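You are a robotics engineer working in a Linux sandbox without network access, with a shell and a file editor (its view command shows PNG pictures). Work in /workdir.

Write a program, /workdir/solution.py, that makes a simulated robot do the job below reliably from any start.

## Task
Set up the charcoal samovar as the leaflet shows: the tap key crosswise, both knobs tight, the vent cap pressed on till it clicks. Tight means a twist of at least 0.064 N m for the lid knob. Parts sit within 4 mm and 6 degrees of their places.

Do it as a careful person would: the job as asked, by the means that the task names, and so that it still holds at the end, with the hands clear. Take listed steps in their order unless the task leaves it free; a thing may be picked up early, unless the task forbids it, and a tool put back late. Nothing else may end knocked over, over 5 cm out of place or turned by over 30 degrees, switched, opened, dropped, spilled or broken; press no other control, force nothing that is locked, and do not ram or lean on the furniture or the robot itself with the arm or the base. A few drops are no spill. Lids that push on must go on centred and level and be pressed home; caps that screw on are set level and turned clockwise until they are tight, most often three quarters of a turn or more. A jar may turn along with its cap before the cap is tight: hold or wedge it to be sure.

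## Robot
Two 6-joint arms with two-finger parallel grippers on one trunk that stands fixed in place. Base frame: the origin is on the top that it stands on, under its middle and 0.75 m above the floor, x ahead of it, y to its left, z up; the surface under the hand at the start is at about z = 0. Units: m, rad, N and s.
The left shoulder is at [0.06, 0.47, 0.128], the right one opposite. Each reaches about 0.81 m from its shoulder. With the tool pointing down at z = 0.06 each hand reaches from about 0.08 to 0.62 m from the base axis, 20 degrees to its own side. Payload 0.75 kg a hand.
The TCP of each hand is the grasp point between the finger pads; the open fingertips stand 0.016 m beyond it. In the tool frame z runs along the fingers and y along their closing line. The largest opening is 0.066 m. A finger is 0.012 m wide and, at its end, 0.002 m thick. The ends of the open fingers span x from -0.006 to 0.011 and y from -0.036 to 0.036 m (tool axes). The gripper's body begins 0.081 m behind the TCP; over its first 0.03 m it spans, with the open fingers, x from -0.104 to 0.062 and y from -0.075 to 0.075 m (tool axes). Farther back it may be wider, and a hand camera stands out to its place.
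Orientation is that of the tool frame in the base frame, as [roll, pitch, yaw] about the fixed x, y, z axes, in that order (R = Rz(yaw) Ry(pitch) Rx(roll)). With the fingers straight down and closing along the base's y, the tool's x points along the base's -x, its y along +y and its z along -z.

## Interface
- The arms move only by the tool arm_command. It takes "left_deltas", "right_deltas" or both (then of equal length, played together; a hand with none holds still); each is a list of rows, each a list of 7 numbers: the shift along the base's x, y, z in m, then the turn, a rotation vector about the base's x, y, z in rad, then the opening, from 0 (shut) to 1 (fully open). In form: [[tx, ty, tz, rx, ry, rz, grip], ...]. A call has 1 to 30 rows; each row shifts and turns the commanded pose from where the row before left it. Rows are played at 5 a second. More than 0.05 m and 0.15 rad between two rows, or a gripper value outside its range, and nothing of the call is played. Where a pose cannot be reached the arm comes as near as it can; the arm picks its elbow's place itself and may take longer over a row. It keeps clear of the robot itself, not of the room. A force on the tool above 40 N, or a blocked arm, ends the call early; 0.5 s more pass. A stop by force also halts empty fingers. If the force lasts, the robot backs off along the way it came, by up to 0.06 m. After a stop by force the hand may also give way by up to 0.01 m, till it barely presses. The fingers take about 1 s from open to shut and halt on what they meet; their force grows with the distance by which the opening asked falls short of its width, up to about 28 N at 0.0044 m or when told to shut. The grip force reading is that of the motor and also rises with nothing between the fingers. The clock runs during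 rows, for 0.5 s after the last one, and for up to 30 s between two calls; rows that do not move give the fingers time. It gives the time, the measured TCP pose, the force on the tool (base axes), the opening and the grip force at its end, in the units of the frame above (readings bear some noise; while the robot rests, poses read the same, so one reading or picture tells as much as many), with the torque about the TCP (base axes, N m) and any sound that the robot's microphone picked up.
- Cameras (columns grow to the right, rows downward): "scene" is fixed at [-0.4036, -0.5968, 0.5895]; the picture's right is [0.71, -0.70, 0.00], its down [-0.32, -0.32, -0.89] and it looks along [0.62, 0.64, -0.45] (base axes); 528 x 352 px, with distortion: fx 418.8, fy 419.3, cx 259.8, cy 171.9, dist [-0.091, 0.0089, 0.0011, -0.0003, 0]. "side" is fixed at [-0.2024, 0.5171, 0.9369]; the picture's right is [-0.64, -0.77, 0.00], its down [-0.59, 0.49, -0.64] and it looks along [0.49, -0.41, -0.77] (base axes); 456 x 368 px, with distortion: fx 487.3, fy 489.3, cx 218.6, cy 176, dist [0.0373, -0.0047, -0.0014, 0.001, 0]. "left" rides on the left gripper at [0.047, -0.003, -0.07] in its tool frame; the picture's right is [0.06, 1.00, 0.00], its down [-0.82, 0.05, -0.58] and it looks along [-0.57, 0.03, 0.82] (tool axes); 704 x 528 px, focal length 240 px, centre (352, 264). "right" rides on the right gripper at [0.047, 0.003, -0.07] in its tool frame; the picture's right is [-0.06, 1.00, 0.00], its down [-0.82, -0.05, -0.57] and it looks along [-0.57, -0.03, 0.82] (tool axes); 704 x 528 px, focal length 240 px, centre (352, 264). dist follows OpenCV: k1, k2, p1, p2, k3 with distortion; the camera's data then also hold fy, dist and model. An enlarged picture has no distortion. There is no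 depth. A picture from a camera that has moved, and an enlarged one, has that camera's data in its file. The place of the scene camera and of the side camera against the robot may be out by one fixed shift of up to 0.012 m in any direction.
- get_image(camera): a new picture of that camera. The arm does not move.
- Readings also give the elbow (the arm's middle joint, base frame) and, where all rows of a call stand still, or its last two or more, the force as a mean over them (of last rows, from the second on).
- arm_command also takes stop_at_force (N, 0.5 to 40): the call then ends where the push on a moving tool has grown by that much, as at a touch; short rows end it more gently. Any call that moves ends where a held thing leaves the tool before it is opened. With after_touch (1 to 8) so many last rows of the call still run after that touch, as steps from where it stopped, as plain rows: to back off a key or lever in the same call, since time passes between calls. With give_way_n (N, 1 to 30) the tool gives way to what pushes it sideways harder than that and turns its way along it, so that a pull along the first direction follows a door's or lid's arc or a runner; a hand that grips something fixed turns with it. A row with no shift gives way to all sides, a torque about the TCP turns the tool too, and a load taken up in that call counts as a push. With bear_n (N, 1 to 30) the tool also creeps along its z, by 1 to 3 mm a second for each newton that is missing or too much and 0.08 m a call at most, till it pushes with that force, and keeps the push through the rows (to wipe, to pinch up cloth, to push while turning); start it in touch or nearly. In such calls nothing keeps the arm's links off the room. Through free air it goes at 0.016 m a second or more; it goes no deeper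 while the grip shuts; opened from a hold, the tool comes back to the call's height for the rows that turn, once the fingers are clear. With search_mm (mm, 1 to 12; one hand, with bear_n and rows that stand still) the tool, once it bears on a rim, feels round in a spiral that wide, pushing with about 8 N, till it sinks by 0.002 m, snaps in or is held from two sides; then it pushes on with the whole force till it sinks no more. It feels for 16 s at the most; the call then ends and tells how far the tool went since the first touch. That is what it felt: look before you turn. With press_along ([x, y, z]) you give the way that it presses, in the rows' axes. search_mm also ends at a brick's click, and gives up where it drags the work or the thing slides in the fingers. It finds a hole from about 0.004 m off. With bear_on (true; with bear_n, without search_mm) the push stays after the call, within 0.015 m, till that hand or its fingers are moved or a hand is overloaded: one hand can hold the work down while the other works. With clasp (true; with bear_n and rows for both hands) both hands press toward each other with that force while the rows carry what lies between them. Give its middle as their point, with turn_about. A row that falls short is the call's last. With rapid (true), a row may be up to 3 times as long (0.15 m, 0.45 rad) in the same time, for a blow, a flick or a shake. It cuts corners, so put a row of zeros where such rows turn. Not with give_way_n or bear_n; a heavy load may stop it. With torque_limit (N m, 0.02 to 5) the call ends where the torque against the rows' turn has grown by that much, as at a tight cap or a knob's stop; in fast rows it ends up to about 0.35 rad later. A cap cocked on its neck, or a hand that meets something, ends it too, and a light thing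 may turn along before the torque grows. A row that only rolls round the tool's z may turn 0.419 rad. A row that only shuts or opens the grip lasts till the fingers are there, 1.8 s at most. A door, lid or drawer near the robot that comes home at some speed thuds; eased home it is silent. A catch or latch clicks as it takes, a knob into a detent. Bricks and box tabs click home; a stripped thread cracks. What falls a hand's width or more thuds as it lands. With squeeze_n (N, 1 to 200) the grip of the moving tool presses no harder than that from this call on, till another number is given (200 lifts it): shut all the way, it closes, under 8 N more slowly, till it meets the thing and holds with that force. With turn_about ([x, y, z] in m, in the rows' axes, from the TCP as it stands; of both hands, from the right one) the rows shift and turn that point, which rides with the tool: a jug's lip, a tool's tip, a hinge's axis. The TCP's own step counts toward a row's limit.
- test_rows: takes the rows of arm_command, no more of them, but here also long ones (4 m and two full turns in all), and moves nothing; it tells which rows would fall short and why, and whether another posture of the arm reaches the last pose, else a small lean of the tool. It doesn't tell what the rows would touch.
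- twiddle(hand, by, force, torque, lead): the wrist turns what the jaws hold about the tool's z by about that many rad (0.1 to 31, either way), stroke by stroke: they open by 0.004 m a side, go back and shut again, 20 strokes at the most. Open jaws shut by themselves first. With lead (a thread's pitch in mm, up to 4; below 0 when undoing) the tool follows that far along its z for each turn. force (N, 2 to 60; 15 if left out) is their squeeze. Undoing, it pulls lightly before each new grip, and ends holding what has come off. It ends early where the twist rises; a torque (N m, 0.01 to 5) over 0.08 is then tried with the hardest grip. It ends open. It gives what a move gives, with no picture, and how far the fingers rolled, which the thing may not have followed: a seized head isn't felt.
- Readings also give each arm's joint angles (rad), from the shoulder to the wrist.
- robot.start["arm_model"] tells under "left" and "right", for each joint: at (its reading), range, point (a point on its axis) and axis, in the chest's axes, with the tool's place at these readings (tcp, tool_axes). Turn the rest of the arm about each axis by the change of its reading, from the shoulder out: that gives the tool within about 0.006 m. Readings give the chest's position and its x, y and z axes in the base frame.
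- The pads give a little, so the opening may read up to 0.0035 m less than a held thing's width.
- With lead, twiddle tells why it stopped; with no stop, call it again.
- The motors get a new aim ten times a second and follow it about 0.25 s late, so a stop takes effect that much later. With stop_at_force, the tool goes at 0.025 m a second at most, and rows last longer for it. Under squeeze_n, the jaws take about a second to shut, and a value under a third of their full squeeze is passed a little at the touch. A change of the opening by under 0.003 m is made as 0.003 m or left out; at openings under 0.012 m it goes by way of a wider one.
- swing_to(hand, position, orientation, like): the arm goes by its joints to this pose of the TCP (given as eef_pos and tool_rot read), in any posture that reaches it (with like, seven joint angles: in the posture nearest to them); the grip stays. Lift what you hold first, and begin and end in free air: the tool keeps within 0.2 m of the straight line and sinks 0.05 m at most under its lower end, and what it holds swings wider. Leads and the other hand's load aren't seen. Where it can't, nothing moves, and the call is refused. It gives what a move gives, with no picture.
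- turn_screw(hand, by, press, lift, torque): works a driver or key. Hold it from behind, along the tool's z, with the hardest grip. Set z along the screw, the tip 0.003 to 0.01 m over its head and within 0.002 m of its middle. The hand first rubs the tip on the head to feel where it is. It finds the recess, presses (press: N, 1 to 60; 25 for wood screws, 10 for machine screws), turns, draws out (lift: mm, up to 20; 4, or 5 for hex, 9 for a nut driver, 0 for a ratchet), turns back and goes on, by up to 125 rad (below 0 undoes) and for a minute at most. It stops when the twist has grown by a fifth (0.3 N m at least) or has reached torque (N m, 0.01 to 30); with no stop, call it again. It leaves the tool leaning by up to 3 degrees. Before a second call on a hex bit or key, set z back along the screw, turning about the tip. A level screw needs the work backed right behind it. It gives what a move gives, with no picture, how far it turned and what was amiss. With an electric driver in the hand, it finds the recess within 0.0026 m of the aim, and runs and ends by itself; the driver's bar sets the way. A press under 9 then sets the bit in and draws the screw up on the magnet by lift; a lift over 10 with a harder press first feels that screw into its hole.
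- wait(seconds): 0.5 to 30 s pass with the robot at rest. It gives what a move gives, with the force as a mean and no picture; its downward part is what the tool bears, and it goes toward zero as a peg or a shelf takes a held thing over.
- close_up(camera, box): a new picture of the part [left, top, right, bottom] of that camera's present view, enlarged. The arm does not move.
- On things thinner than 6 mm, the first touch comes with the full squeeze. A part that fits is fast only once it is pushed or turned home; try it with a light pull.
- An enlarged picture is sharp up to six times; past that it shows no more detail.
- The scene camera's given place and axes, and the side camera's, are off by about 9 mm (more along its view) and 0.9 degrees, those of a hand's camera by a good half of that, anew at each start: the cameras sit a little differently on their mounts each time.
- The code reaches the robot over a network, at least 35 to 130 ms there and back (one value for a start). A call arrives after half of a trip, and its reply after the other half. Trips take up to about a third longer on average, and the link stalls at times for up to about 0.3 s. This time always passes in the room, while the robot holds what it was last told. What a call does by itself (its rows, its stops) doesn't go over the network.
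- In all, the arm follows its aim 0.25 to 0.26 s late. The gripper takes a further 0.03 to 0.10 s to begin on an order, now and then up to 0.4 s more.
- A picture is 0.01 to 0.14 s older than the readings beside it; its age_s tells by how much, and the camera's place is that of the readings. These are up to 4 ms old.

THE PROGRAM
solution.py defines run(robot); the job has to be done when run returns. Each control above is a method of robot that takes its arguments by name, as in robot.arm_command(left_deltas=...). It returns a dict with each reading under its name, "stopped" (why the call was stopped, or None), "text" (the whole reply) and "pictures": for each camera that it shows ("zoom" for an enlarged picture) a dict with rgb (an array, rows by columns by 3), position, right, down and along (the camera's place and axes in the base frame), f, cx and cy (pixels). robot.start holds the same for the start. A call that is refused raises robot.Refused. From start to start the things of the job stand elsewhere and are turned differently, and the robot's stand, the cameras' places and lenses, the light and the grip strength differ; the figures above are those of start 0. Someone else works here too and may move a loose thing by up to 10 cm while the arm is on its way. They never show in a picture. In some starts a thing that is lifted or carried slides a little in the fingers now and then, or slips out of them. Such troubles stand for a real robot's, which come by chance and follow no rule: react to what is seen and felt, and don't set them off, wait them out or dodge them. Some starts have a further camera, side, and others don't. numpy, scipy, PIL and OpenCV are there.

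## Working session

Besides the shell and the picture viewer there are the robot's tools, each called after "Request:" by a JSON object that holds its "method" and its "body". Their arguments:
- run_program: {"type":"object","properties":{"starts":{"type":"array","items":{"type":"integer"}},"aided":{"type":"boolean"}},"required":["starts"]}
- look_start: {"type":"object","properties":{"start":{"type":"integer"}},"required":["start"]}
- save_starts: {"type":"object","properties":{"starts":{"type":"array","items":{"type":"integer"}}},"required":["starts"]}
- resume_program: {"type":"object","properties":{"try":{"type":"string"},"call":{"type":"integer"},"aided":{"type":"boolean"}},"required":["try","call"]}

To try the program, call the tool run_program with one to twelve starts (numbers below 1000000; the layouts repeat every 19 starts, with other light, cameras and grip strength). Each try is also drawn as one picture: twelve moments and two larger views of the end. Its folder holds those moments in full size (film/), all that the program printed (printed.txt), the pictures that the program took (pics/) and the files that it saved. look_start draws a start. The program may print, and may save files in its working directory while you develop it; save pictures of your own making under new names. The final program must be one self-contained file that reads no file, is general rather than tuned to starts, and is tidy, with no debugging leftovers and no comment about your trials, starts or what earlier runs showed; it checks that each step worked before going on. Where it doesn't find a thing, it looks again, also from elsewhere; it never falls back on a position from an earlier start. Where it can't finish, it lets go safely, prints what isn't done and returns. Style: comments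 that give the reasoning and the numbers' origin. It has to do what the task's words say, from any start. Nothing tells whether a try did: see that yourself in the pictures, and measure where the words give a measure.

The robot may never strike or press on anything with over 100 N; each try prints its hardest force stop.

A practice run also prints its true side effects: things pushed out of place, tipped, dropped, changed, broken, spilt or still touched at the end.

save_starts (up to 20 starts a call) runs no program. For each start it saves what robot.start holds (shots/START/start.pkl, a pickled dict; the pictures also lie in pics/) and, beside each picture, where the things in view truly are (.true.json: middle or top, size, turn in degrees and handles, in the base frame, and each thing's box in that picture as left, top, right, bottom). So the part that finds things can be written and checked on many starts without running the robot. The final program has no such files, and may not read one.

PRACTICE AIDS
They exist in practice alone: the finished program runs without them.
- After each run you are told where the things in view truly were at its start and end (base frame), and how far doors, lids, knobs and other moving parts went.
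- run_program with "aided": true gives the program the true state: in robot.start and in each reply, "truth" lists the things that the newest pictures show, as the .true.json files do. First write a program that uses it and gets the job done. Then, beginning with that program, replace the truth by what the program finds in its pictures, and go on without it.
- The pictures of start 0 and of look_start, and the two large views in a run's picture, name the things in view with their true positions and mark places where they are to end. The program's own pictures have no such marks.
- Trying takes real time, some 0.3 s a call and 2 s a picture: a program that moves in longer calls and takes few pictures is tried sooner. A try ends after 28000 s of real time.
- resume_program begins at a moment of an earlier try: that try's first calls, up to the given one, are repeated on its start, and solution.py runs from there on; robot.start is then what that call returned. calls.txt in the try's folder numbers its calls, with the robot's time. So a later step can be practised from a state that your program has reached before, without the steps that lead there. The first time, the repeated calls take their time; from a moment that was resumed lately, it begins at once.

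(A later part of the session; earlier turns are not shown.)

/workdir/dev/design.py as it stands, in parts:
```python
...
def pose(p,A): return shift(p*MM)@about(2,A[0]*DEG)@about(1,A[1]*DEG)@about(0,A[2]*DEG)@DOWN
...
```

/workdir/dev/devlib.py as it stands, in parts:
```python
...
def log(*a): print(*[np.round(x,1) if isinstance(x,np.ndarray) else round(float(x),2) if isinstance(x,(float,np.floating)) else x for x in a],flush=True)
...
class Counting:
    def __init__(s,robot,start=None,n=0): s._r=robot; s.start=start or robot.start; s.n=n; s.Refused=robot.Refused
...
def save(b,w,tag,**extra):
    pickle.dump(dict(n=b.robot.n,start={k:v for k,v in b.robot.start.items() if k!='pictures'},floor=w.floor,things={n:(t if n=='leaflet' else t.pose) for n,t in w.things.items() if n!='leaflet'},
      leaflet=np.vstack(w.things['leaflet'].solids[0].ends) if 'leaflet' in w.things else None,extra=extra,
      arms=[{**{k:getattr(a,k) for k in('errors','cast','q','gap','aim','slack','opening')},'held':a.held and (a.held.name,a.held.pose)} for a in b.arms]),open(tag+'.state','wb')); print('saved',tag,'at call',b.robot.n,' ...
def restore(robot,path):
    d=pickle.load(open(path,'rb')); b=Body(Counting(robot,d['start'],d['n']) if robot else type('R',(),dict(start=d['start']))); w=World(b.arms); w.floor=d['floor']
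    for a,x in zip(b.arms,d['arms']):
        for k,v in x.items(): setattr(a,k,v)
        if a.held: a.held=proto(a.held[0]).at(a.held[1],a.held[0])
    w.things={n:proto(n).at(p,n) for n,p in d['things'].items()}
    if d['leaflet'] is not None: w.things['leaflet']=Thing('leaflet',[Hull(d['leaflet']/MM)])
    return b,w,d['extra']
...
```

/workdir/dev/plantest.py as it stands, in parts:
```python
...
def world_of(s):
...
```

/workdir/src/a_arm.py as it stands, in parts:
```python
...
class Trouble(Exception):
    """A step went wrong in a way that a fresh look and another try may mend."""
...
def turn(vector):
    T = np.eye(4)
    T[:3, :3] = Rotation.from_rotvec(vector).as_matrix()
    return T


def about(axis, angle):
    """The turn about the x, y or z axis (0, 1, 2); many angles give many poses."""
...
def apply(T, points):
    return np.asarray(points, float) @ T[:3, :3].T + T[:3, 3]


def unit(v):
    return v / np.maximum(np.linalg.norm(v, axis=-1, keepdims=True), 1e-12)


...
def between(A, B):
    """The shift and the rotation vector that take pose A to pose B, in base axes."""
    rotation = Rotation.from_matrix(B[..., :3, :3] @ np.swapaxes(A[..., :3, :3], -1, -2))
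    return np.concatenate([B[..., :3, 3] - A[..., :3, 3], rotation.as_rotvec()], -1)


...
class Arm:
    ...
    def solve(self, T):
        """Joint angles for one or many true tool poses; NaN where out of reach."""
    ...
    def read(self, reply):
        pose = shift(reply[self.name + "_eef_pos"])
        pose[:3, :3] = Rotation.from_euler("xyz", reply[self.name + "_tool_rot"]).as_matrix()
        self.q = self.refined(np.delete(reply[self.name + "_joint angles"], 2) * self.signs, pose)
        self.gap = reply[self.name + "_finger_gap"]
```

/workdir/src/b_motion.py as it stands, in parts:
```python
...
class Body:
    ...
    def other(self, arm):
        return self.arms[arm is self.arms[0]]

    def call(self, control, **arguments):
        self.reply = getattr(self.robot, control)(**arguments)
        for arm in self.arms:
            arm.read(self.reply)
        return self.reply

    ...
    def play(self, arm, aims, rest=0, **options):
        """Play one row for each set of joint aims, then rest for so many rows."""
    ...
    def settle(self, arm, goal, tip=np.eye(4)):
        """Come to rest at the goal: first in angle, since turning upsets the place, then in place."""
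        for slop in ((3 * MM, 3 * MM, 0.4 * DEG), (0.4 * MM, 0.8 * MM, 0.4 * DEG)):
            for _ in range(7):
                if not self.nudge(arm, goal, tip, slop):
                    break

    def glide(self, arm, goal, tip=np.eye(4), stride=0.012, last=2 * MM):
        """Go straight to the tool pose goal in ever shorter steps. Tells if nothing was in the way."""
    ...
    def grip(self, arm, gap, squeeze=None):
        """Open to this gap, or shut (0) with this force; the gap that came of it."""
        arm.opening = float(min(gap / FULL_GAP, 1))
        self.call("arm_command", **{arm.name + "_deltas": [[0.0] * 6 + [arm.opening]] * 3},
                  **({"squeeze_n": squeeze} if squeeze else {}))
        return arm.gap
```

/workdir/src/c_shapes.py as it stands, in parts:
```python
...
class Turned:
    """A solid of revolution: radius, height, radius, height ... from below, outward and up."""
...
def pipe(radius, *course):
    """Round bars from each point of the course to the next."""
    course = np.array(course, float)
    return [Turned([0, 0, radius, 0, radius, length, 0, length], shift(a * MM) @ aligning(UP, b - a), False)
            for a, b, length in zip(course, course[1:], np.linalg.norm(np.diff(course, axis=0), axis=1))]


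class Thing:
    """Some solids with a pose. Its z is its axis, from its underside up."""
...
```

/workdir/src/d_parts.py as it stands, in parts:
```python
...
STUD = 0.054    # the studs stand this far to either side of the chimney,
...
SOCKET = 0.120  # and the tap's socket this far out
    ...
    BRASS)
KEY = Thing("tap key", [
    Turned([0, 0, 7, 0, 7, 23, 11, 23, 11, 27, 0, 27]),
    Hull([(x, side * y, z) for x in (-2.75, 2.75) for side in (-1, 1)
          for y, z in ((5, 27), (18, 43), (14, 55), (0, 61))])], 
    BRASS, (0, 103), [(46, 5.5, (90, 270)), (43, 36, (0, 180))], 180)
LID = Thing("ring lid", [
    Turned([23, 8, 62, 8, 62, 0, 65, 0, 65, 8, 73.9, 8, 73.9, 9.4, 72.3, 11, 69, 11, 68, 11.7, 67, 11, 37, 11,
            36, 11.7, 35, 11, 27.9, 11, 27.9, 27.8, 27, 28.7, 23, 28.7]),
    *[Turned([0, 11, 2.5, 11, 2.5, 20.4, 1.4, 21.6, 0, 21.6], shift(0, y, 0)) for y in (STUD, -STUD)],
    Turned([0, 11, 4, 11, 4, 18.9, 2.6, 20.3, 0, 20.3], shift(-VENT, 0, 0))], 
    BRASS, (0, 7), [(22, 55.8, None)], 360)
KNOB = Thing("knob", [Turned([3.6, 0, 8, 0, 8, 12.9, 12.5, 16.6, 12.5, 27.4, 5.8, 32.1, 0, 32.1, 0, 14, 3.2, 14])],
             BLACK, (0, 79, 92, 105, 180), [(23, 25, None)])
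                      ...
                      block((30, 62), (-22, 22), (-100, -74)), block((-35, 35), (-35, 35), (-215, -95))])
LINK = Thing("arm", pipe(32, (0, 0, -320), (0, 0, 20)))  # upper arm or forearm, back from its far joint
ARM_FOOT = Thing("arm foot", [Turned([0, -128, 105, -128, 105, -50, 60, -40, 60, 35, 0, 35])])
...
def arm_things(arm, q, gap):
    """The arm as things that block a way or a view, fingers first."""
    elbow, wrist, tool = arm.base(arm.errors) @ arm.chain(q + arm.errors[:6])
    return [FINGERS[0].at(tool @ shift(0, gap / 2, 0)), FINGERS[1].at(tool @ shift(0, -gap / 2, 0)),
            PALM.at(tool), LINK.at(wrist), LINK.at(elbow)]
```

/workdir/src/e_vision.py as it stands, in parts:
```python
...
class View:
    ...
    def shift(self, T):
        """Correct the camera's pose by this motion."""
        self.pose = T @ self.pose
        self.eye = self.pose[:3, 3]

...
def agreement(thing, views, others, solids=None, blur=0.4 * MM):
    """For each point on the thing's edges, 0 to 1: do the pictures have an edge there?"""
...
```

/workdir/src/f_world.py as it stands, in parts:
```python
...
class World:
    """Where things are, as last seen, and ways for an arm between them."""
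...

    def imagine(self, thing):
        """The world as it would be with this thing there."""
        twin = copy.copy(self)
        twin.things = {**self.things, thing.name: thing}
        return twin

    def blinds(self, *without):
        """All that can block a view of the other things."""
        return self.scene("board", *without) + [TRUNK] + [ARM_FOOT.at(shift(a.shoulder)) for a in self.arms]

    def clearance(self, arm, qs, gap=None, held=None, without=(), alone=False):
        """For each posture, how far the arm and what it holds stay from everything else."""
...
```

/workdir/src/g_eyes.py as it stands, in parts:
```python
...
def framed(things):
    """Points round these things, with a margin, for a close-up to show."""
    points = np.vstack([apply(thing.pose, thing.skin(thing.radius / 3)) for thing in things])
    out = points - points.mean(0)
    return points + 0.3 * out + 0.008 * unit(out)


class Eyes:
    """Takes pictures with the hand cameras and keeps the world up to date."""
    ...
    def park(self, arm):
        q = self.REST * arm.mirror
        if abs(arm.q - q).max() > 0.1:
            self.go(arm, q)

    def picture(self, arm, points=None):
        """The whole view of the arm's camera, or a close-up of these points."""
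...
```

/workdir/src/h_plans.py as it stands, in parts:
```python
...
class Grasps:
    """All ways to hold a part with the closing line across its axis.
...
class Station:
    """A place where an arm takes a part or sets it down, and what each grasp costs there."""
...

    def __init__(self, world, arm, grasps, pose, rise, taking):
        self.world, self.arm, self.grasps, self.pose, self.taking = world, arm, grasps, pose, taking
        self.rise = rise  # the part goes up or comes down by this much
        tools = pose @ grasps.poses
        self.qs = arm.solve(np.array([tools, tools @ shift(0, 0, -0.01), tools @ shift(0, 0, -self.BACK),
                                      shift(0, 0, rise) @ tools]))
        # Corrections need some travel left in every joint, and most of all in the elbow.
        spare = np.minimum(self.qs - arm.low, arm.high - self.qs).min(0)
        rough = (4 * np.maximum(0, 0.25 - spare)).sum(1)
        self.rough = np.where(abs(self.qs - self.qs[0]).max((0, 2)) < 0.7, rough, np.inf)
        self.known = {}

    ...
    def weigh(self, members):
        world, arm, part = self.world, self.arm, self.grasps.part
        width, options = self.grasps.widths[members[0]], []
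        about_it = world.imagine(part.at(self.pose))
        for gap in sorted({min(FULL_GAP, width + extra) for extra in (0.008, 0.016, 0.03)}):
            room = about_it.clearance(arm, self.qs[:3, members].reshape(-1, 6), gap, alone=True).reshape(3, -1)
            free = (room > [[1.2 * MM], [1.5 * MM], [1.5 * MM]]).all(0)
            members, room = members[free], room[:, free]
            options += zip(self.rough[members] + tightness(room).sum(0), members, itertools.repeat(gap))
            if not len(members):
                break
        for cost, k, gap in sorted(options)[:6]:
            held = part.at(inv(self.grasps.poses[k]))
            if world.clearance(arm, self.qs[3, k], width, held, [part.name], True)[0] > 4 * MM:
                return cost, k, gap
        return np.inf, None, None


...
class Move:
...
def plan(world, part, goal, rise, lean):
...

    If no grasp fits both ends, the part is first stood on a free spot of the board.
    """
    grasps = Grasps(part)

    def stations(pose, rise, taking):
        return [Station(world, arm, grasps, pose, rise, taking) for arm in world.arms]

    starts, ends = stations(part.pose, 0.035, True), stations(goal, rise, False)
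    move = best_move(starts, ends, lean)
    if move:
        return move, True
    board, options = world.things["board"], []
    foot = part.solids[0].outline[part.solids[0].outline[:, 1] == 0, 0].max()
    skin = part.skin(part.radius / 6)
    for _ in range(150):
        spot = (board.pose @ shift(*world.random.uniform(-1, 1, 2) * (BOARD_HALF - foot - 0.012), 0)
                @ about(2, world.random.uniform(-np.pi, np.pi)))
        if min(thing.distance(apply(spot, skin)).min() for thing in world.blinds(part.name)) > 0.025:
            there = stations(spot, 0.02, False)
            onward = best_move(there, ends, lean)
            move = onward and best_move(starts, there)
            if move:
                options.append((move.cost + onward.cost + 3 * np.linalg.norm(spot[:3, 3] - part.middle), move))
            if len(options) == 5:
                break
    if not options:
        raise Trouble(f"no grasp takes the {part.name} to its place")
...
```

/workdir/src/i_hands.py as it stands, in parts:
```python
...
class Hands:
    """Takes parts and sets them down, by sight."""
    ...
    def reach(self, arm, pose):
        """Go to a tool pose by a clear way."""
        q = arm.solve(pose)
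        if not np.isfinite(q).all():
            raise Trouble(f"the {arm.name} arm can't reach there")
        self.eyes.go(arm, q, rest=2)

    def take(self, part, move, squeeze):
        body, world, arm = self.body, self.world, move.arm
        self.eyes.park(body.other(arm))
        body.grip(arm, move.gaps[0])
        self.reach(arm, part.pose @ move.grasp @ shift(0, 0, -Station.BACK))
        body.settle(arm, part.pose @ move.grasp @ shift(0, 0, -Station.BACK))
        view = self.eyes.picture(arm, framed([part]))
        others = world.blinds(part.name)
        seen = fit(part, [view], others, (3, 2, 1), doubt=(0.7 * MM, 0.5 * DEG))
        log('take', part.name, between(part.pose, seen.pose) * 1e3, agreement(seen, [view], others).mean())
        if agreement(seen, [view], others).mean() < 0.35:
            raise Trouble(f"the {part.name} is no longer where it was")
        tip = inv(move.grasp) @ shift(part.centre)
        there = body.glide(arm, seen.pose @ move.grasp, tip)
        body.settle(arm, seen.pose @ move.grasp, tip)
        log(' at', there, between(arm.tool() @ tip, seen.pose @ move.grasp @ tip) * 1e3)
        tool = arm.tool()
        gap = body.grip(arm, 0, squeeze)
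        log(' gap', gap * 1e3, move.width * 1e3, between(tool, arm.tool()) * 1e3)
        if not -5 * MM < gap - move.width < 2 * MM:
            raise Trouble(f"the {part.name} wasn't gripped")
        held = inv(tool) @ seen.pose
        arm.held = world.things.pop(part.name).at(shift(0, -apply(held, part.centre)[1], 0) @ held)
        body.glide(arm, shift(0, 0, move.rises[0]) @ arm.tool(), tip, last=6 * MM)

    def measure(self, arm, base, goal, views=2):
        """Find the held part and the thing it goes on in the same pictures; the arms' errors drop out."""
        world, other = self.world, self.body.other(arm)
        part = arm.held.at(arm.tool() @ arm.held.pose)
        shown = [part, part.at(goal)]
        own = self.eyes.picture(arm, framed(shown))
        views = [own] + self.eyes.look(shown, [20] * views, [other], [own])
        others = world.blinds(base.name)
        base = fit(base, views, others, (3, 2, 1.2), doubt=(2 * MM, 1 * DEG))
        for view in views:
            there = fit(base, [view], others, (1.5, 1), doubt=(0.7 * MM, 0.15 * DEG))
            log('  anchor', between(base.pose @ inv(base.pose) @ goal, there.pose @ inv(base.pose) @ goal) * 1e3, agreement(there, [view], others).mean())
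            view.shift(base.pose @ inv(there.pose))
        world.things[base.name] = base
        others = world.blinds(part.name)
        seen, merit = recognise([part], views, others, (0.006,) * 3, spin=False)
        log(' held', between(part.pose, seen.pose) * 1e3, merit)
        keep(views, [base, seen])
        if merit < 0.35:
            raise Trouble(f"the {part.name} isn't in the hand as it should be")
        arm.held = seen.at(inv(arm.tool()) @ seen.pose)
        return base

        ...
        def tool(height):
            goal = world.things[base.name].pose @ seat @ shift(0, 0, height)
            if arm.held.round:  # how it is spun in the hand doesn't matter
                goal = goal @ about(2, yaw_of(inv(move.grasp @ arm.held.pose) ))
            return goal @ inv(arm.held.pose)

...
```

```bash
cd /workdir; python3 - <<'E'
def sub(f,a,b):
    s=open(f).read(); assert s.count(a)==1,(f,a,s.count(a)); open(f,'w').write(s.replace(a,b))
sub('src/f_world.py','''    def imagine(self, thing):
        """The world as it would be with this thing there."""
        twin = copy.copy(self)
        twin.things = {**self.things, thing.name: thing}
''','''    def imagine(self, *things):
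        """The world as it would be with these things there."""
        twin = copy.copy(self)
        twin.things = {**self.things, **{thing.name: thing for thing in things}}
''')
sub('src/h_plans.py',"            if world.clearance(arm, self.qs[3, k], width, held, [part.name], True)[0] > 4 * MM:","            if not self.rise or world.clearance(arm, self.qs[3, k], width, held, [part.name], True)[0] > 4 * MM:")
sub('src/h_plans.py','''    def __init__(self, world, arm, grasps, pose, rise, taking):
        self.world, self.arm, self.grasps, self.pose, self.taking = world, arm, grasps, pose, taking
''','''    def __init__(self, world, arm, grasps, pose, rise):
        self.world, self.arm, self.grasps, self.pose = world, arm, grasps, pose
''')
s=open('src/h_plans.py').read().replace("def stations(pose, rise, taking):","def stations(pose, rise):").replace("Station(world, arm, grasps, pose, rise, taking) for","Station(world, arm, grasps, pose, rise) for").replace("stations(part.pose, 0.035, True), stations(goal, rise, False)","stations(part.pose, 0.035), stations(goal, rise)").replace("stations(spot, 0.02, False)","stations(spot, 0.02)")
s+='''

def plumb(arm, point):
    """Joint angles that put the TCP at a point, pointing down as steeply as the arm's reach allows."""
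    toward = unit((arm.shoulder - point) * [1, 1, 0])
    for lean in np.arange(0, 25, 0.5) * DEG:
        q = arm.solve(shift(point) @ turn(lean * np.cross(UP, toward)) @ about(2, np.arctan2(-toward[1], -toward[0])) @ DOWN)
        if q[2] > arm.low[2] + 0.1:
            return q
    raise Trouble(f"the {arm.name} arm can't reach there from above")


def holding(world, arm, part, worker, q):
    """The grasp and the gap with which an arm can hold a part still, clear of the other's rolling hand."""
    *_, forearm, upper_arm = arm_things(worker, q, 0)
    busy = world.imagine(ROLLING_HAND.at(worker.tool(q)), forearm.at(forearm.pose, "forearm"), upper_arm)
    grasps = Grasps(part)
    station = Station(busy, arm, grasps, part.pose, 0)
    _, k, gap = station.weigh(np.flatnonzero(np.isfinite(station.rough)))
    if k is None:
        raise Trouble(f"the {arm.name} hand has no room to hold the {part.name}")
    return grasps.poses[k], gap
'''
open('src/h_plans.py','w').write(s)
sub('src/d_parts.py','''LINK = Thing(''','''ROLLING_HAND = Thing("hand", [Turned([0, -230, 75, -230, 75, -165, 140, -165, 140, -65, 75, -45, 32, 18, 0, 18])])
LINK = Thing(''')
s=open('src/i_hands.py').read()
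a=s.index("    def take(self"); z=s.index("    def measure(")
s=s[:a]+'''    def sight(self, arm, part):
        """The part as this arm's own camera sees it from close by: what is left of the arm's errors drops out."""
        view = self.eyes.picture(arm, framed([part]))
        others = self.world.blinds(part.name)
        seen = fit(part, [view], others, (3, 2, 1), doubt=(0.7 * MM, 0.5 * DEG))
        log(' sight', part.name, between(part.pose, seen.pose) * 1e3, agreement(seen, [view], others).mean())
        if agreement(seen, [view], others).mean() < 0.35:
            raise Trouble(f"the {part.name} is no longer where it was")
        return seen

    def clasp(self, arm, part, grasp, gap, squeeze):
        """Close the fingers on a part. Returns it, with its pose in the tool frame."""
        body, back = self.body, shift(0, 0, -Station.BACK)
        body.grip(arm, gap)
        self.reach(arm, part.pose @ grasp @ back)
        body.settle(arm, part.pose @ grasp @ back)
        part = self.sight(arm, part)
        tip = inv(grasp) @ shift(part.centre)
        there = body.glide(arm, part.pose @ grasp, tip)
        body.settle(arm, part.pose @ grasp, tip)
        log(' at', there, between(arm.tool() @ tip, part.pose @ grasp @ tip) * 1e3)
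        held = inv(arm.tool()) @ part.pose
        body.grip(arm, 0, squeeze)
        log(' gap', arm.gap * 1e3)
        return part.at(shift(0, -apply(held, part.centre)[1], 0) @ held)  # the jaws centre it

    def take(self, part, move, squeeze):
        body, arm = self.body, move.arm
        self.eyes.park(body.other(arm))
        held = self.clasp(arm, part, move.grasp, move.gaps[0], squeeze)
        if not -5 * MM < arm.gap - move.width < 2 * MM:
            raise Trouble(f"the {part.name} wasn't gripped")
        arm.held = held
        del self.world.things[part.name]
        body.glide(arm, shift(0, 0, move.rises[0]) @ arm.tool(), held.pose, last=6 * MM)

'''+s[z:]
open('src/i_hands.py','w').write(s)
E
cat > solution.py <<'E'
import sys; sys.path.insert(0,'/workdir/dev')
from devlib import *
def run(robot):
    b,w,_=restore(robot,'/workdir/runs/017_start0/knob1set.state'); e=Eyes(b,w); h=Hands(b,w,e)
    K=w.things['first knob']; L=w.things['ring lid']; arm,oth=b.arms[1],b.arms[0]; e6=np.eye(6)[5]
    e.park(arm)
    q=plumb(arm,apply(K.pose,[0,0,.031]))
    g,gap=holding(w,oth,L,arm,q); log('hold lean',np.arccos(-g[2,2])/DEG,g[:3,2])
    h.clasp(oth,L,g,gap,28); save(b,w,'held')
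    rolls=np.arange(-2.6,2.61,.1); qs=q*(1-e6)+rolls[:,None]*e6; c=w.clearance(arm,qs,.031,without=[K.name],alone=True); log(c*1e3)
    r=rolls[w.clearance(arm,qs,.037,without=[K.name],alone=True).argmax()]
    up=plumb(arm,apply(K.pose,[0,0,.06])); up[5]=r; b.grip(arm,.037); e.go(arm,up,rest=2); b.settle(arm,arm.tool(up))
    K=h.sight(arm,K); q=plumb(arm,apply(K.pose,[0,0,.031])); q[5]=r; b.glide(arm,arm.tool(q)); b.settle(arm,arm.tool(q)); save(b,w,'ready',q=q)
    def tr():
        r=b.robot.get_image(camera='right'); return [(t['centre'],t['yaw'],t['tilt']) for t in r['truth'] if t['name'] in('lid knob','ring lid') and t['centre'][2]>.1]
    def roll(to,rate=.3,rest=1,**o):
        n=int(abs(to-arm.aim[5])/rate)+1; return b.play(arm,arm.aim+np.linspace(0,1,n+1)[1:,None]*e6*(to-arm.aim[5]),rest=rest,**o)
    log(tr())
    for k in range(9):
        b.grip(arm,.031); roll(-2.4); q[5]=-2.4; b.settle(arm,arm.tool(q))
        b.grip(arm,0,10); t0=arm.tool(); s=roll(2.4,.17,torque_limit=.09)
        log(k,s,arm.q[5],b.reply['right_grasp_force'],b.reply['right_ft_torque'][2],b.reply['text'].split('1.0]]')[-1].strip(),tr(),'drift',between(t0,arm.tool())[:3]*1e3)
        if k in(3,4): save(b,w,f'stroke{k}',q=q)
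E
```

```text
(no output)
```

Request:
{"method": "resume_program", "body": {"try": "017_start0", "call": 440, "aided": true}}

```text
start 0: the program crashed; ended at 868 s after 1 calls; force stops 0; side effects: none; picture: runs/022_start0/film.png
truly, at the start (base frame, m): tap key middle [0.225, 0.125, 0.039], turned -117.0 degrees; ring lid middle [0.335, 0.197, 0.023], turned -90.0 degrees; samovar crown middle [0.198, 0.25, 0.028], turned -17.0 degrees; small teapot middle [0.359, -0.255, 0.046], turned 51.0 degrees; small teapot lid middle [0.169, -0.298, 0.024], turned -36.0 degrees; lid knob middle [0.223, -0.223, 0.021], turned -19.0 degrees; lid knob middle [0.145, -0.211, 0.021], turned 110.0 degrees; steam vent cap middle [0.118, 0.107, 0.01], turned -134.0 degrees; charcoal samovar middle [0.269, -0.025, 0.125], turned -90.0 degrees; tea board middle [0.275, -0.025, 0.017], turned -90.0 degrees; charcoal samovar leaflet middle [0.539, 0.28, 0.133], turned -91.0 degrees
truly, at the end (base frame, m): tap key middle [0.19, -0.028, 0.131], turned -91.0 degrees; ring lid middle [0.311, -0.027, 0.202], turned -89.0 degrees; samovar crown middle [0.198, 0.25, 0.028], turned -17.0 degrees; small teapot middle [0.36, -0.26, 0.046], turned 65.0 degrees; small teapot lid middle [0.169, -0.298, 0.024], turned -36.0 degrees; lid knob middle [0.224, -0.222, 0.02], turned 53.0 degrees; lid knob middle [0.312, -0.081, 0.217], turned -88.0 degrees; steam vent cap middle [0.118, 0.107, 0.01], turned -142.0 degrees; charcoal samovar middle [0.269, -0.026, 0.125], turned -89.0 degrees; tea board middle [0.275, -0.025, 0.017], turned -90.0 degrees; charcoal samovar leaflet middle [0.539, 0.28, 0.133], turned -91.0 degrees
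Traceback (most recent call last):
  File "solution.py", line 8, in run
    g,gap=holding(w,oth,L,arm,q); log('hold lean',np.arccos(-g[2,2])/DEG,g[:3,2])
          ~~~~~~~^^^^^^^^^^^^^^^
  File "/workdir/src/h_plans.py", line 159, in holding
    raise Trouble(f"the {arm.name} hand has no room to hold the {part.name}")
devlib.Trouble: the left hand has no room to hold the ring lid
```

```bash
cd /workdir; cat > /tmp/t.py <<'E'
import sys; sys.path.insert(0,'/workdir/dev')
from devlib import *
b,w,_=restore(None,'runs/017_start0/knob1set.state'); K=w.things['first knob']; L=w.things['ring lid']; arm,oth=b.arms[1],b.arms[0]
q=plumb(arm,apply(K.pose,[0,0,.031])); G=Grasps(LID); print(np.unique((G.leans/DEG).round(),return_counts=True))
st=Station(w,oth,G,L.pose,0); m=np.flatnonzero(np.isfinite(st.rough)); print(np.unique((G.leans[m]/DEG).round(),return_counts=True))
c0=w.clearance(oth,st.qs[0,m],.066,alone=True); c1=w.imagine(ROLLING_HAND.at(arm.tool(q))).clearance(oth,st.qs[0,m],.066,alone=True)
for l in np.unique(G.leans[m]): s=G.leans[m]==l; print(round(l/DEG),(c0[s].max()*1e3).round(1),(c1[s].max()*1e3).round(1))
E
python3 /tmp/t.py
```

```text
(array([ 0.,  5., 10., 15., 20., 25., 30., 35., 40., 45., 50., 55., 60., 65., 70.]), array([ 72, 144, 144, 144, 144, 144, 144, 144, 144, 144, 144, 144, 134, 124, 124]))
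(array([15., 20., 25., 30., 35., 40., 45., 50., 55., 60., 65., 70.]), array([32, 44, 50, 51, 60, 60, 60, 65, 66, 61, 58, 58]))
15 5.2 -76.6
20 5.2 -74.1
25 5.1 -69.3
30 4.7 -65.2
35 4.4 -61.4
40 4.2 -56.8
45 4.0 -51.4
50 3.9 -45.3
55 3.7 -37.6
60 3.7 -29.5
65 3.7 -21.1
70 3.6 -12.9
```

```bash
cd /workdir; python3 - <<'E'
def sub(f,a,b):
    s=open(f).read(); assert s.count(a)==1,(f,a,s.count(a)); open(f,'w').write(s.replace(a,b))
s=open('src/h_plans.py').read(); a=s.index("def holding(")
s=s[:a]+'''def holding(world, arm, part, spot):
    """The grasp and the gap with which an arm holds a part still and leaves most room over a spot on it."""
    grasps = Grasps(part)
    station = Station(world, arm, grasps, part.pose, 0)
    palms = part.pose @ grasps.poses @ shift(-0.1, 0, -0.1)  # the corner of the hand that stands out most
    station.rough -= 100 * np.linalg.norm((palms[:, :3, 3] - spot)[:, :2], axis=1)
    _, k, gap = station.weigh(np.argsort(station.rough)[:min(300, np.isfinite(station.rough).sum())])
    if k is None:
        raise Trouble(f"the {arm.name} hand has no room to hold the {part.name}")
    return grasps.poses[k], gap
'''
open('src/h_plans.py','w').write(s)
s=open('src/d_parts.py').read(); a=s.index("ROLLING_HAND"); z=s.index("LINK = "); open('src/d_parts.py','w').write(s[:a]+s[z:])
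E
cat > /tmp/t.py <<'E'
import sys; sys.path.insert(0,'/workdir/dev')
from plantest import *
e6=np.eye(6)[5]; seen=set()
for s in range(19):
    w,S=world_of(s)
    if tuple(S[:2,3].round(3)) in seen: continue
    seen.add(tuple(S[:2,3].round(3))); L=LID.at(S@shift(0,0,.179)); w.things['ring lid']=L
    w.things['tap key']=KEY.at(S@shift(-SOCKET,0,.094))
    for k,y in enumerate((STUD,-STUD)): w.things[f'knob{k}']=KNOB.at(L.pose@shift(0,y,.0145),f'knob{k}')
    for k in range(2):
        K=w.things[f'knob{k}']; p=apply(K.pose,[0,0,.031]); arm,oth=sorted(w.arms,key=lambda a:np.linalg.norm(a.shoulder-p)); arm.q=Eyes.REST*arm.mirror
        g,gap=holding(w,oth,L,p); oth.q=oth.solve(L.pose@g); oth.gap=.056; q=plumb(arm,p)
        rolls=np.arange(-2.8,2.81,.2); qs=q*(1-e6)+rolls[:,None]*e6
        c=w.clearance(arm,qs,.031,without=[K.name])
        print(s,S[:2,3]*1e3,k,arm.name[0],'lean %d hold %d'%(np.arccos(-arm.tool(q)[2,2])/DEG,np.arccos(-g[2,2])/DEG),round(np.arctan2(-g[1,2],-g[0,2])/DEG),''.join('-' if x<0 else str(min(9,int(x*1e3))) for x in c))
E
python3 /tmp/t.py
```

```text
0 [310. -25.] 0 l lean 0 hold 50 -90 -----------------------------
0 [310. -25.] 1 r lean 0 hold 50 90 -----------------------------
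1 [260.  25.] 0 l lean 0 hold 50 -90 -----------------------------
1 [260.  25.] 1 r lean 0 hold 50 90 -----------------------------
2 [310.  75.] 0 l lean 0 hold 50 -90 -----------------------------
2 [310.  75.] 1 l lean 0 hold 65 180 -----------------------------
4 [360. -25.] 0 l lean 4 hold 50 -90 -----------------------------
4 [360. -25.] 1 r lean 0 hold 50 90 -----------------------------
6 [310.  25.] 0 l lean 0 hold 50 -90 -----------------------------/tmp/t.py:15: RuntimeWarning: invalid value encountered in arccos
  print(s,S[:2,3]*1e3,k,arm.name[0],'lean %d hold %d'%(np.arccos(-arm.tool(q)[2,2])/DEG,np.arccos(-g[2,2])/DEG),round(np.arctan2(-g[1,2],-g[0,2])/DEG),''.join('-' if x<0 else str(min(9,int(x*1e3))) for x in c))
Traceback (most recent call last):
  File "/tmp/t.py", line 15, in <module>
    print(s,S[:2,3]*1e3,k,arm.name[0],'lean %d hold %d'%(np.arccos(-arm.tool(q)[2,2])/DEG,np.arccos(-g[2,2])/DEG),round(np.arctan2(-g[1,2],-g[0,2])/DEG),''.join('-' if x<0 else str(min(9,int(x*1e3))) for x in c))
                                      ~~~~~~~~~~~~~~~~~^~~~~~~~~~~~~~~~~~~~~~~~~~~~~~~~~~~~~~~~~~~~~~~~~~~~~~~~~~
ValueError: cannot convert float NaN to integer
```

```bash
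cd /workdir; python3 - <<'E'
def sub(f,a,b):
    s=open(f).read(); assert s.count(a)==1,(f,a,s.count(a)); open(f,'w').write(s.replace(a,b))
sub('src/h_plans.py','''    palms = part.pose @ grasps.poses @ shift(-0.1, 0, -0.1)  # the corner of the hand that stands out most
    station.rough -= 100 * np.linalg.norm((palms[:, :3, 3] - spot)[:, :2], axis=1)
''','''    station.rough -= [100 * np.hypot(*(apply(pose, World.PALM_POINTS) - spot).T[:2]).min()
                      for pose in part.pose @ grasps.poses]
''')
E
sed -i 's/np.arccos(-arm.tool(q)\[2,2\])/np.arccos(min(1,-arm.tool(q)[2,2]))/; s/for x in c))/for x in c),"".join("-" if x<0 else str(min(9,int(x*1e3))) for x in w.clearance(arm,qs,.031,without=[K.name],alone=True)))/' /tmp/t.py; python3 /tmp/t.py
```

```text
0 [310. -25.] 0 l lean 0 hold 70 -90 --97510023---1------00--220-- --9951003410269999997311340--
0 [310. -25.] 1 r lean 0 hold 70 90 00131--1-------2---5100257999 00152014899999951015200269999
1 [260.  25.] 0 l lean 0 hold 70 -90 9996300032--00------2---32001 99993000431137999999620143001
1 [260.  25.] 1 r lean 0 hold 70 90 -00150--2-------1--131003589- -002510159999998410251003899-
2 [310.  75.] 0 l lean 0 hold 70 -90 89986300131--1-------3---5100 99998300152014899999951015200
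2 [310.  75.] 1 l lean 0 hold 70 -180 ----------------------------- --9984102510038999983001520--
4 [360. -25.] 0 l lean 4 hold 70 -90 -998641037323677666666323630- -999841037323699999996323730-
4 [360. -25.] 1 r lean 0 hold 70 90 -024---3------00--1310036899- -024102699999983103410038999-
6 [310.  25.] 0 l lean 0 hold 70 -90 9997520015---2-------1--13100 99996200251015999999841025100
6 [310.  25.] 1 r lean 0 hold 70 90 --022--00------1---32001579-- --0431137999999620143001599--
10 [360.  75.] 0 l lean 0 hold 70 -90 79997510023---2------00--2300 99999510034102699999973113400
10 [360.  75.] 1 l lean 7 hold 70 -180 ----------------------------- -99983--030--03899983---12---
11 [360.  25.] 0 l lean 0 hold 70 -90 -9986300131--00------3---420- -999830014301389999996201420-
11 [360.  25.] 1 r lean 4 hold 70 90 -036323666666776323730146899- -037323699999996323730148999-
```

```bash
cd /workdir; python3 - <<'E'
def sub(f,a,b):
    s=open(f).read(); assert s.count(a)==1,(f,a,s.count(a)); open(f,'w').write(s.replace(a,b))
s=open('src/h_plans.py').read(); a=s.index("def holding(")
s=s[:a]+'''def handle_grasp(world, arm):
    """The arm's grasp of the samovar by the nearer handle, and its gap. It leaves the room above the lid free."""
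    place = shift(-0.03, 0.104 * np.sign(arm.shoulder[1]), 0.152) @ about(1, np.pi / 2)
    grasps, pose = Grasps(HANDLE), world.things["samovar"].pose @ place
    station = Station(world, arm, grasps, pose, 0)
    station.rough += grasps.costs + 10 * abs((pose @ grasps.poses)[:, 2, 2] + 0.3)
    _, k, gap = station.weigh(np.argsort(station.rough)[:min(300, np.isfinite(station.rough).sum())])
    if k is None:
        raise Trouble(f"the {arm.name} hand has no room at the samovar's handle")
    return place @ grasps.poses[k], gap
'''
open('src/h_plans.py','w').write(s)
sub('src/d_parts.py','''KEY = Thing(''','''HANDLE = Thing("handle", pipe(6.5, (0, 0, 0), (0, 0, 60)), grips=[(30, 13, None)])
KEY = Thing(''')
sub('src/i_hands.py','''        tip = inv(grasp) @ shift(part.centre)
        there = body.glide(arm, part.pose @ grasp, tip)
        body.settle(arm, part.pose @ grasp, tip)
        log(' at', there, between(arm.tool() @ tip, part.pose @ grasp @ tip) * 1e3)
''','''        there = body.glide(arm, part.pose @ grasp)
        body.settle(arm, part.pose @ grasp)
        log(' at', there, between(arm.tool(), part.pose @ grasp) * 1e3)
''')
E
cat > /tmp/t.py <<'E'
import sys; sys.path.insert(0,'/workdir/dev')
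from plantest import *
e6=np.eye(6)[5]; seen=set()
for s in range(19):
    w,S=world_of(s)
    L=LID.at(S@shift(0,0,.179)); w.things['ring lid']=L
    w.things['tap key']=KEY.at(S@shift(-SOCKET,0,.094))
    for k,y in enumerate((STUD,-STUD)): w.things[f'knob{k}']=KNOB.at(L.pose@shift(0,y,.0145),f'knob{k}')
    for k in range(2):
        K=w.things[f'knob{k}']; p=apply(K.pose,[0,0,.033]); arm,oth=sorted(w.arms,key=lambda a:np.linalg.norm(a.shoulder-p)); arm.q=Eyes.REST*arm.mirror
        g,gap=handle_grasp(w,oth); oth.q=oth.solve(S@g); oth.gap=.013; q=plumb(arm,p)
        rolls=np.arange(-2.8,2.81,.2); qs=q*(1-e6)+rolls[:,None]*e6
        c=w.clearance(arm,qs,.031,without=[K.name])
        print(s,S[:2,3]*1e3,k,arm.name[0],'lean %d'%(np.arccos(min(1,-arm.tool(q)[2,2]))/DEG),g[:3,2]*100,gap,''.join('-' if x<0 else str(min(9,int(x*1e3))) for x in c))
E
python3 /tmp/t.py
```

```text
0 [310. -25.] 0 l lean 0 [-77.  56. -32.] 0.043 --9952004521379999998422451--
0 [310. -25.] 1 r lean 0 [-50. -84. -22.] 0.043 10263125999999963126300369999
1 [260.  25.] 0 l lean 0 [-82.  50. -29.] 0.043 99994101542248999999731254002
1 [260.  25.] 1 r lean 0 [-50. -84. -22.] 0.043 -003621369999999521362014899-
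2 [310.  75.] 0 l lean 0 [-82.  50. -29.] 0.043 99998410263125999999963126300
2 [310.  75.] 1 l lean 0 [-82.  50. -29.] 0.043 --7895213620148999984101541--
3 [310. -25.] 0 l lean 0 [-77.  56. -32.] 0.043 --9952004521379999998422451--
3 [310. -25.] 1 r lean 0 [-50. -84. -22.] 0.043 10263125999999963126300369999
4 [360. -25.] 0 l lean 5 [-77.  56. -32.] 0.043 -999842237434799999997434742-
4 [360. -25.] 1 r lean 0 [-50. -84. -22.] 0.043 -035213699999984214510149999-
5 [360. -25.] 0 l lean 5 [-77.  56. -32.] 0.043 -999842237434799999997434742-
5 [360. -25.] 1 r lean 0 [-50. -84. -22.] 0.043 -035213699999984214510149999-
6 [310.  25.] 0 l lean 0 [-82.  50. -29.] 0.043 99996300362136999999952136201
6 [310.  25.] 1 r lean 0 [-50. -84. -22.] 0.043 --1542248999999731254002599--
7 [310.  25.] 0 l lean 0 [-82.  50. -29.] 0.043 99996300362136999999952136201
7 [310.  25.] 1 r lean 0 [-50. -84. -22.] 0.043 --1542248999999731254002599--
8 [310. -25.] 0 l lean 0 [-77.  56. -32.] 0.043 --9952004521379999998422451--
8 [310. -25.] 1 r lean 0 [-50. -84. -22.] 0.043 10263125999999963126300369999
9 [310.  25.] 0 l lean 0 [-82.  50. -29.] 0.043 99996300362136999999952136201
9 [310.  25.] 1 r lean 0 [-50. -84. -22.] 0.043 --1542248999999731254002599--
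10 [360.  75.] 0 l lean 0 [-77.  56. -32.] 0.043 99999520045213799999984224510
10 [360.  75.] 1 l lean 7 [-77.  56. -32.] 0.043 -999941--31--049999830--13---
11 [360.  25.] 0 l lean 0 [-77.  56. -32.] 0.043 -999941015412489999996312530-
11 [360.  25.] 1 r lean 5 [-50. -84. -22.] 0.043 -247434799999997434732248999-
12 [360.  25.] 0 l lean 0 [-77.  56. -32.] 0.043 -999941015412489999996312530-
12 [360.  25.] 1 r lean 5 [-50. -84. -22.] 0.043 -247434799999997434732248999-
13 [360.  25.] 0 l lean 0 [-77.  56. -32.] 0.043 -999941015412489999996312530-
13 [360.  25.] 1 r lean 5 [-50. -84. -22.] 0.043 -247434799999997434732248999-
14 [360.  75.] 0 l lean 0 [-77.  56. -32.] 0.043 99999520045213799999984224510
14 [360.  75.] 1 l lean 7 [-77.  56. -32.] 0.043 -999941-031--049999940--230--
15 [310.  25.] 0 l lean 0 [-82.  50. -29.] 0.043 99996300362136999999952136201
15 [310.  25.] 1 r lean 0 [-50. -84. -22.] 0.043 --1542248999999731254002599--
16 [310. -25.] 0 l lean 0 [-77.  56. -32.] 0.043 --9952004521379999998422451--
16 [310. -25.] 1 r lean 0 [-50. -84. -22.] 0.043 10263125999999963126300369999
17 [360.  75.] 0 l lean 0 [-77.  56. -32.] 0.043 99999520045213799999984224510
17 [360.  75.] 1 l lean 6 [-77.  56. -32.] 0.043 -999941-031--049999940--230--
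18 [310. -25.] 0 l lean 0 [-77.  56. -32.] 0.043 --9952004521379999998422451--
18 [310. -25.] 1 r lean 0 [-50. -84. -22.] 0.043 10263125999999963126300369999
```

```bash
cd /workdir; python3 - <<'E'
def sub(f,a,b):
    s=open(f).read(); assert s.count(a)==1,(f,a,s.count(a)); open(f,'w').write(s.replace(a,b))
sub('src/h_plans.py','''    station.rough += grasps.costs + 10 * abs((pose @ grasps.poses)[:, 2, 2] + 0.3)
''','''    station.rough += 5 * np.linalg.norm((place @ grasps.poses)[:, :3, 2] - [0, -np.sign(place[1, 3]), -0.4], axis=1)
''')
E
python3 /tmp/t.py | awk 'NR<=6||(NR>=21&&NR<=26)'
cat > solution.py <<'E'
import sys; sys.path.insert(0,'/workdir/dev')
from devlib import *
def run(robot):
    b,w,_=restore(robot,'/workdir/runs/017_start0/knob1set.state'); e=Eyes(b,w); h=Hands(b,w,e)
    K=w.things['first knob']; L=w.things['ring lid']; arm,oth=b.arms[1],b.arms[0]; e6=np.eye(6)[5]
    e.park(arm)
    g,gap=handle_grasp(w,oth)
    h.clasp(oth,w.things['samovar'],g,gap,28); save(b,w,'held')
    q=plumb(arm,apply(K.pose,[0,0,.033]))
    rolls=np.arange(-2.6,2.61,.1); qs=q*(1-e6)+rolls[:,None]*e6; c=w.clearance(arm,qs,.031,without=[K.name])
    run=max((list(g) for ok,g in itertools.groupby(zip(rolls,c),lambda p:p[1]>.003) if ok),key=len); lo,hi=run[0][0],run[-1][0]; r=(lo+hi)/2; log(lo,hi)
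    up=plumb(arm,apply(K.pose,[0,0,.06])); up[5]=r; b.grip(arm,.037); e.go(arm,up,rest=2); b.settle(arm,arm.tool(up))
    K=h.sight(arm,K); q=plumb(arm,apply(K.pose,[0,0,.033])); q[5]=r; b.glide(arm,arm.tool(q)); b.settle(arm,arm.tool(q)); save(b,w,'ready',q=q,lo=lo,hi=hi)
    def tr():
        r=b.robot.get_image(camera='right'); return [(*np.round(np.array(t['centre'])*1e3).astype(int).tolist(),t['yaw'],t['tilt']) for t in r['truth'] if t['name'] in('lid knob','charcoal samovar') and t['centre'][2]>.1]
    def roll(to,rate=.3,rest=1,**o):
        n=int(abs(to-arm.aim[5])/rate)+1; return b.play(arm,arm.aim+np.linspace(0,1,n+1)[1:,None]*e6*(to-arm.aim[5]),rest=rest,**o)
    log(tr()); stops=0
    for k in range(22):
        b.grip(arm,.031); roll(lo); q[5]=lo; b.settle(arm,arm.tool(q))
        b.grip(arm,0,10); t0=arm.tool(); s=roll(hi,.1,torque_limit=.09)
        log(k,s and s[:40],arm.q[5],b.reply['right_grasp_force'],b.reply['right_ft_torque'][2],b.reply['text'].split('1.0]]')[-1].strip()[:60],tr(),between(t0,arm.tool())[:3]*1e3)
        if k in(10,12): save(b,w,f'stroke{k}',q=q,lo=lo,hi=hi)
        stops+=bool(s)
        if stops==4 or arm.gap<.02: break
E
```

```text
0 [310. -25.] 0 l lean 0 [ -0.  97. -26.] 0.043 --9952004521379999998422451--
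0 [310. -25.] 1 r lean 0 [ -0. -97. -26.] 0.043 10263125999999963126300369999
1 [260.  25.] 0 l lean 0 [ -0.  97. -26.] 0.043 99994101542248999999731254002
1 [260.  25.] 1 r lean 0 [ -0. -97. -26.] 0.043 -003621369999999521362014899-
2 [310.  75.] 0 l lean 0 [ -0.  97. -26.] 0.043 99998410263125999999963126300
2 [310.  75.] 1 l lean 0 [ -0.  97. -26.] 0.043 --9995213620148999984101541--
10 [360.  75.] 0 l lean 0 [ -0.  97. -26.] 0.043 99999520045213799999984224510
10 [360.  75.] 1 l lean 7 [ -0.  97. -26.] 0.043 -999941--31--049999830--13---
11 [360.  25.] 0 l lean 0 [ -0.  97. -26.] 0.043 -999941015412489999996312530-
11 [360.  25.] 1 r lean 5 [ -0. -97. -26.] 0.043 -247434799999997434732248999-
12 [360.  25.] 0 l lean 0 [ -0.  97. -26.] 0.043 -999941015412489999996312530-
12 [360.  25.] 1 r lean 5 [ -0. -97. -26.] 0.043 -247434799999997434732248999-
```

Request:
{"method": "resume_program", "body": {"try": "017_start0", "call": 440, "aided": true}}

```text
start 0: the program ran to its end; ended at 1061 s after 100 calls; force stops 0; side effects: sam knob2 is still touched; sam body is still touched; picture: runs/023_start0/film.png
truly, at the start (base frame, m): tap key middle [0.225, 0.125, 0.039], turned -117.0 degrees; ring lid middle [0.335, 0.197, 0.023], turned -90.0 degrees; samovar crown middle [0.198, 0.25, 0.028], turned -17.0 degrees; small teapot middle [0.359, -0.255, 0.046], turned 51.0 degrees; small teapot lid middle [0.169, -0.298, 0.024], turned -36.0 degrees; lid knob middle [0.223, -0.223, 0.021], turned -19.0 degrees; lid knob middle [0.145, -0.211, 0.021], turned 110.0 degrees; steam vent cap middle [0.118, 0.107, 0.01], turned -134.0 degrees; charcoal samovar middle [0.269, -0.025, 0.125], turned -90.0 degrees; tea board middle [0.275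, -0.025, 0.017], turned -90.0 degrees; charcoal samovar leaflet middle [0.539, 0.28, 0.133], turned -91.0 degrees
truly, at the end (base frame, m): tap key middle [0.19, -0.028, 0.131], turned -91.0 degrees; ring lid middle [0.311, -0.025, 0.202], turned -94.0 degrees; samovar crown middle [0.198, 0.249, 0.028], turned -17.0 degrees; small teapot middle [0.361, -0.26, 0.046], turned 65.0 degrees; small teapot lid middle [0.169, -0.299, 0.024], turned -36.0 degrees; lid knob middle [0.224, -0.222, 0.02], turned 53.0 degrees; lid knob middle [0.307, -0.078, 0.215], turned -89.0 degrees; steam vent cap middle [0.118, 0.107, 0.01], turned -143.0 degrees; charcoal samovar middle [0.269, -0.027, 0.125], turned -89.0 degrees; tea board middle [0.275, -0.026, 0.017], turned -90.0 degrees; charcoal samovar leaflet middle [0.539, 0.28, 0.133], turned -91.0 degrees
 sight samovar [ 0.3 -1.5 -0.  -9.7  1.8  2.6] 0.54
 at True [-0.5  0.4 -0.  -4.2  7.4  0.5]
 gap 15.6
saved held at call 455 t 887.5
-2.5 1.2
 sight first knob [-0.4  0.8 -0.7  1.   0.   0. ] 0.7
saved ready at call 469 t 906.7
[(312, -81, 217, -87.0, 0), (269, -27, 125, -89.0, 0)]
0 None 1.2 8.5 0.09  [(311, -80, 217, 61.0, 0), (269, -27, 125, -89.0, 0)] [-0.7  0.3 -0.3]
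1 None 1.2 8.2 0.06  [(311, -79, 216, -149.0, 0), (269, -27, 125, -89.0, 0)] [-1.   0.1  0.2]
2 None 1.2 8.4 0.05  [(312, -79, 216, -1.0, 0), (269, -27, 125, -89.0, 0)] [-0.7  0.7 -0.4]
3 None 1.2 8.3 0.08  [(314, -80, 216, 148.0, 0), (269, -27, 125, -89.0, 0)] [ 1.6  0.4 -0.3]
4 None 1.2 8.4 0.08  [(314, -79, 215, -62.0, 0), (269, -27, 125, -89.0, 0)] [ 1.7 -0.1 -1. ]
5 None 1.19 8.4 0.06  [(310, -82, 215, 87.0, 0), (269, -27, 125, -89.0, 0)] [ 0.7 -2.  -0.5]
6 None 1.18 8.6 0.11  [(310, -79, 214, -85.0, 0), (269, -27, 125, -89.0, 0)] [ 0.1  0.3 -0.8]
7 stopped in row 11 (right hand): the torq -1.54 8.0 -0.04 stopped in row 11 (right hand): the torque grew by the amoun [(307, -78, 215, -89.0, 0), (269, -27, 125, -89.0, 0)] [ 4.7 -5.2  0.9]
```

```bash
cd /workdir; cat > solution.py <<'E'
import sys; sys.path.insert(0,'/workdir/dev')
from devlib import *
def run(robot):
    b,w,x=restore(robot,'/workdir/runs/023_start0/ready.state'); e=Eyes(b,w); h=Hands(b,w,e); q,lo,hi=x['q'],x['lo'],x['hi']
    K=w.things['first knob']; L=w.things['ring lid']; arm,oth=b.arms[1],b.arms[0]; e6=np.eye(6)[5]
    def tr():
        r=b.robot.get_image(camera='right'); return [(*np.round(np.array(t['centre'])*1e3).astype(int).tolist(),int(t['yaw'])) for t in r['truth'] if t['name'] in('lid knob','charcoal samovar','ring lid') and t['centre'][2]>.1]
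    def roll(to,rate=.3,rest=1,**o):
        n=int(abs(to-arm.aim[5])/rate)+1; return b.play(arm,arm.aim+np.linspace(0,1,n+1)[1:,None]*e6*(to-arm.aim[5]),rest=rest,**o)
    for k in range(6):
        b.grip(arm,.031); roll(lo); q[5]=lo; b.settle(arm,arm.tool(q))
        b.grip(arm,0,28); s=roll(hi,.14,torque_limit=.05); log(k,s and s[:40],arm.q[5],b.reply['right_grasp_force'])
    b.grip(arm,.031); roll(-1.5); q[5]=-1.5; b.settle(arm,arm.tool(q)); b.grip(arm,0,28); roll(-.3); log(tr()); save(b,w,'near',q=q)
    b.grip(arm,.031); roll(-1.5); b.settle(arm,arm.tool(q)); b.grip(arm,0,28)
    for k in range(26):
        roll(arm.aim[5]+(.2 if k<4 else .08)); tq=[b.reply['right_ft_torque'][2]]+[b.call('wait',seconds=.5)['right_ft_torque'][2] for _ in range(2)]
        log(k,'q6 %.0f'%((arm.q[5]+1.5)/DEG),'lag %.0f'%((arm.aim[5]-arm.q[5])*1e3),'tq %.0f'%(np.mean(tq)*1e3),arm.gap*1e3,b.reply['text'].split('1.0]]')[-1].strip()[:60],tr(),between(arm.tool(q),arm.tool())[:3]*1e3)
        if np.mean(tq)>.3 or arm.gap<.02: break
E
```

```text
(no output)
```

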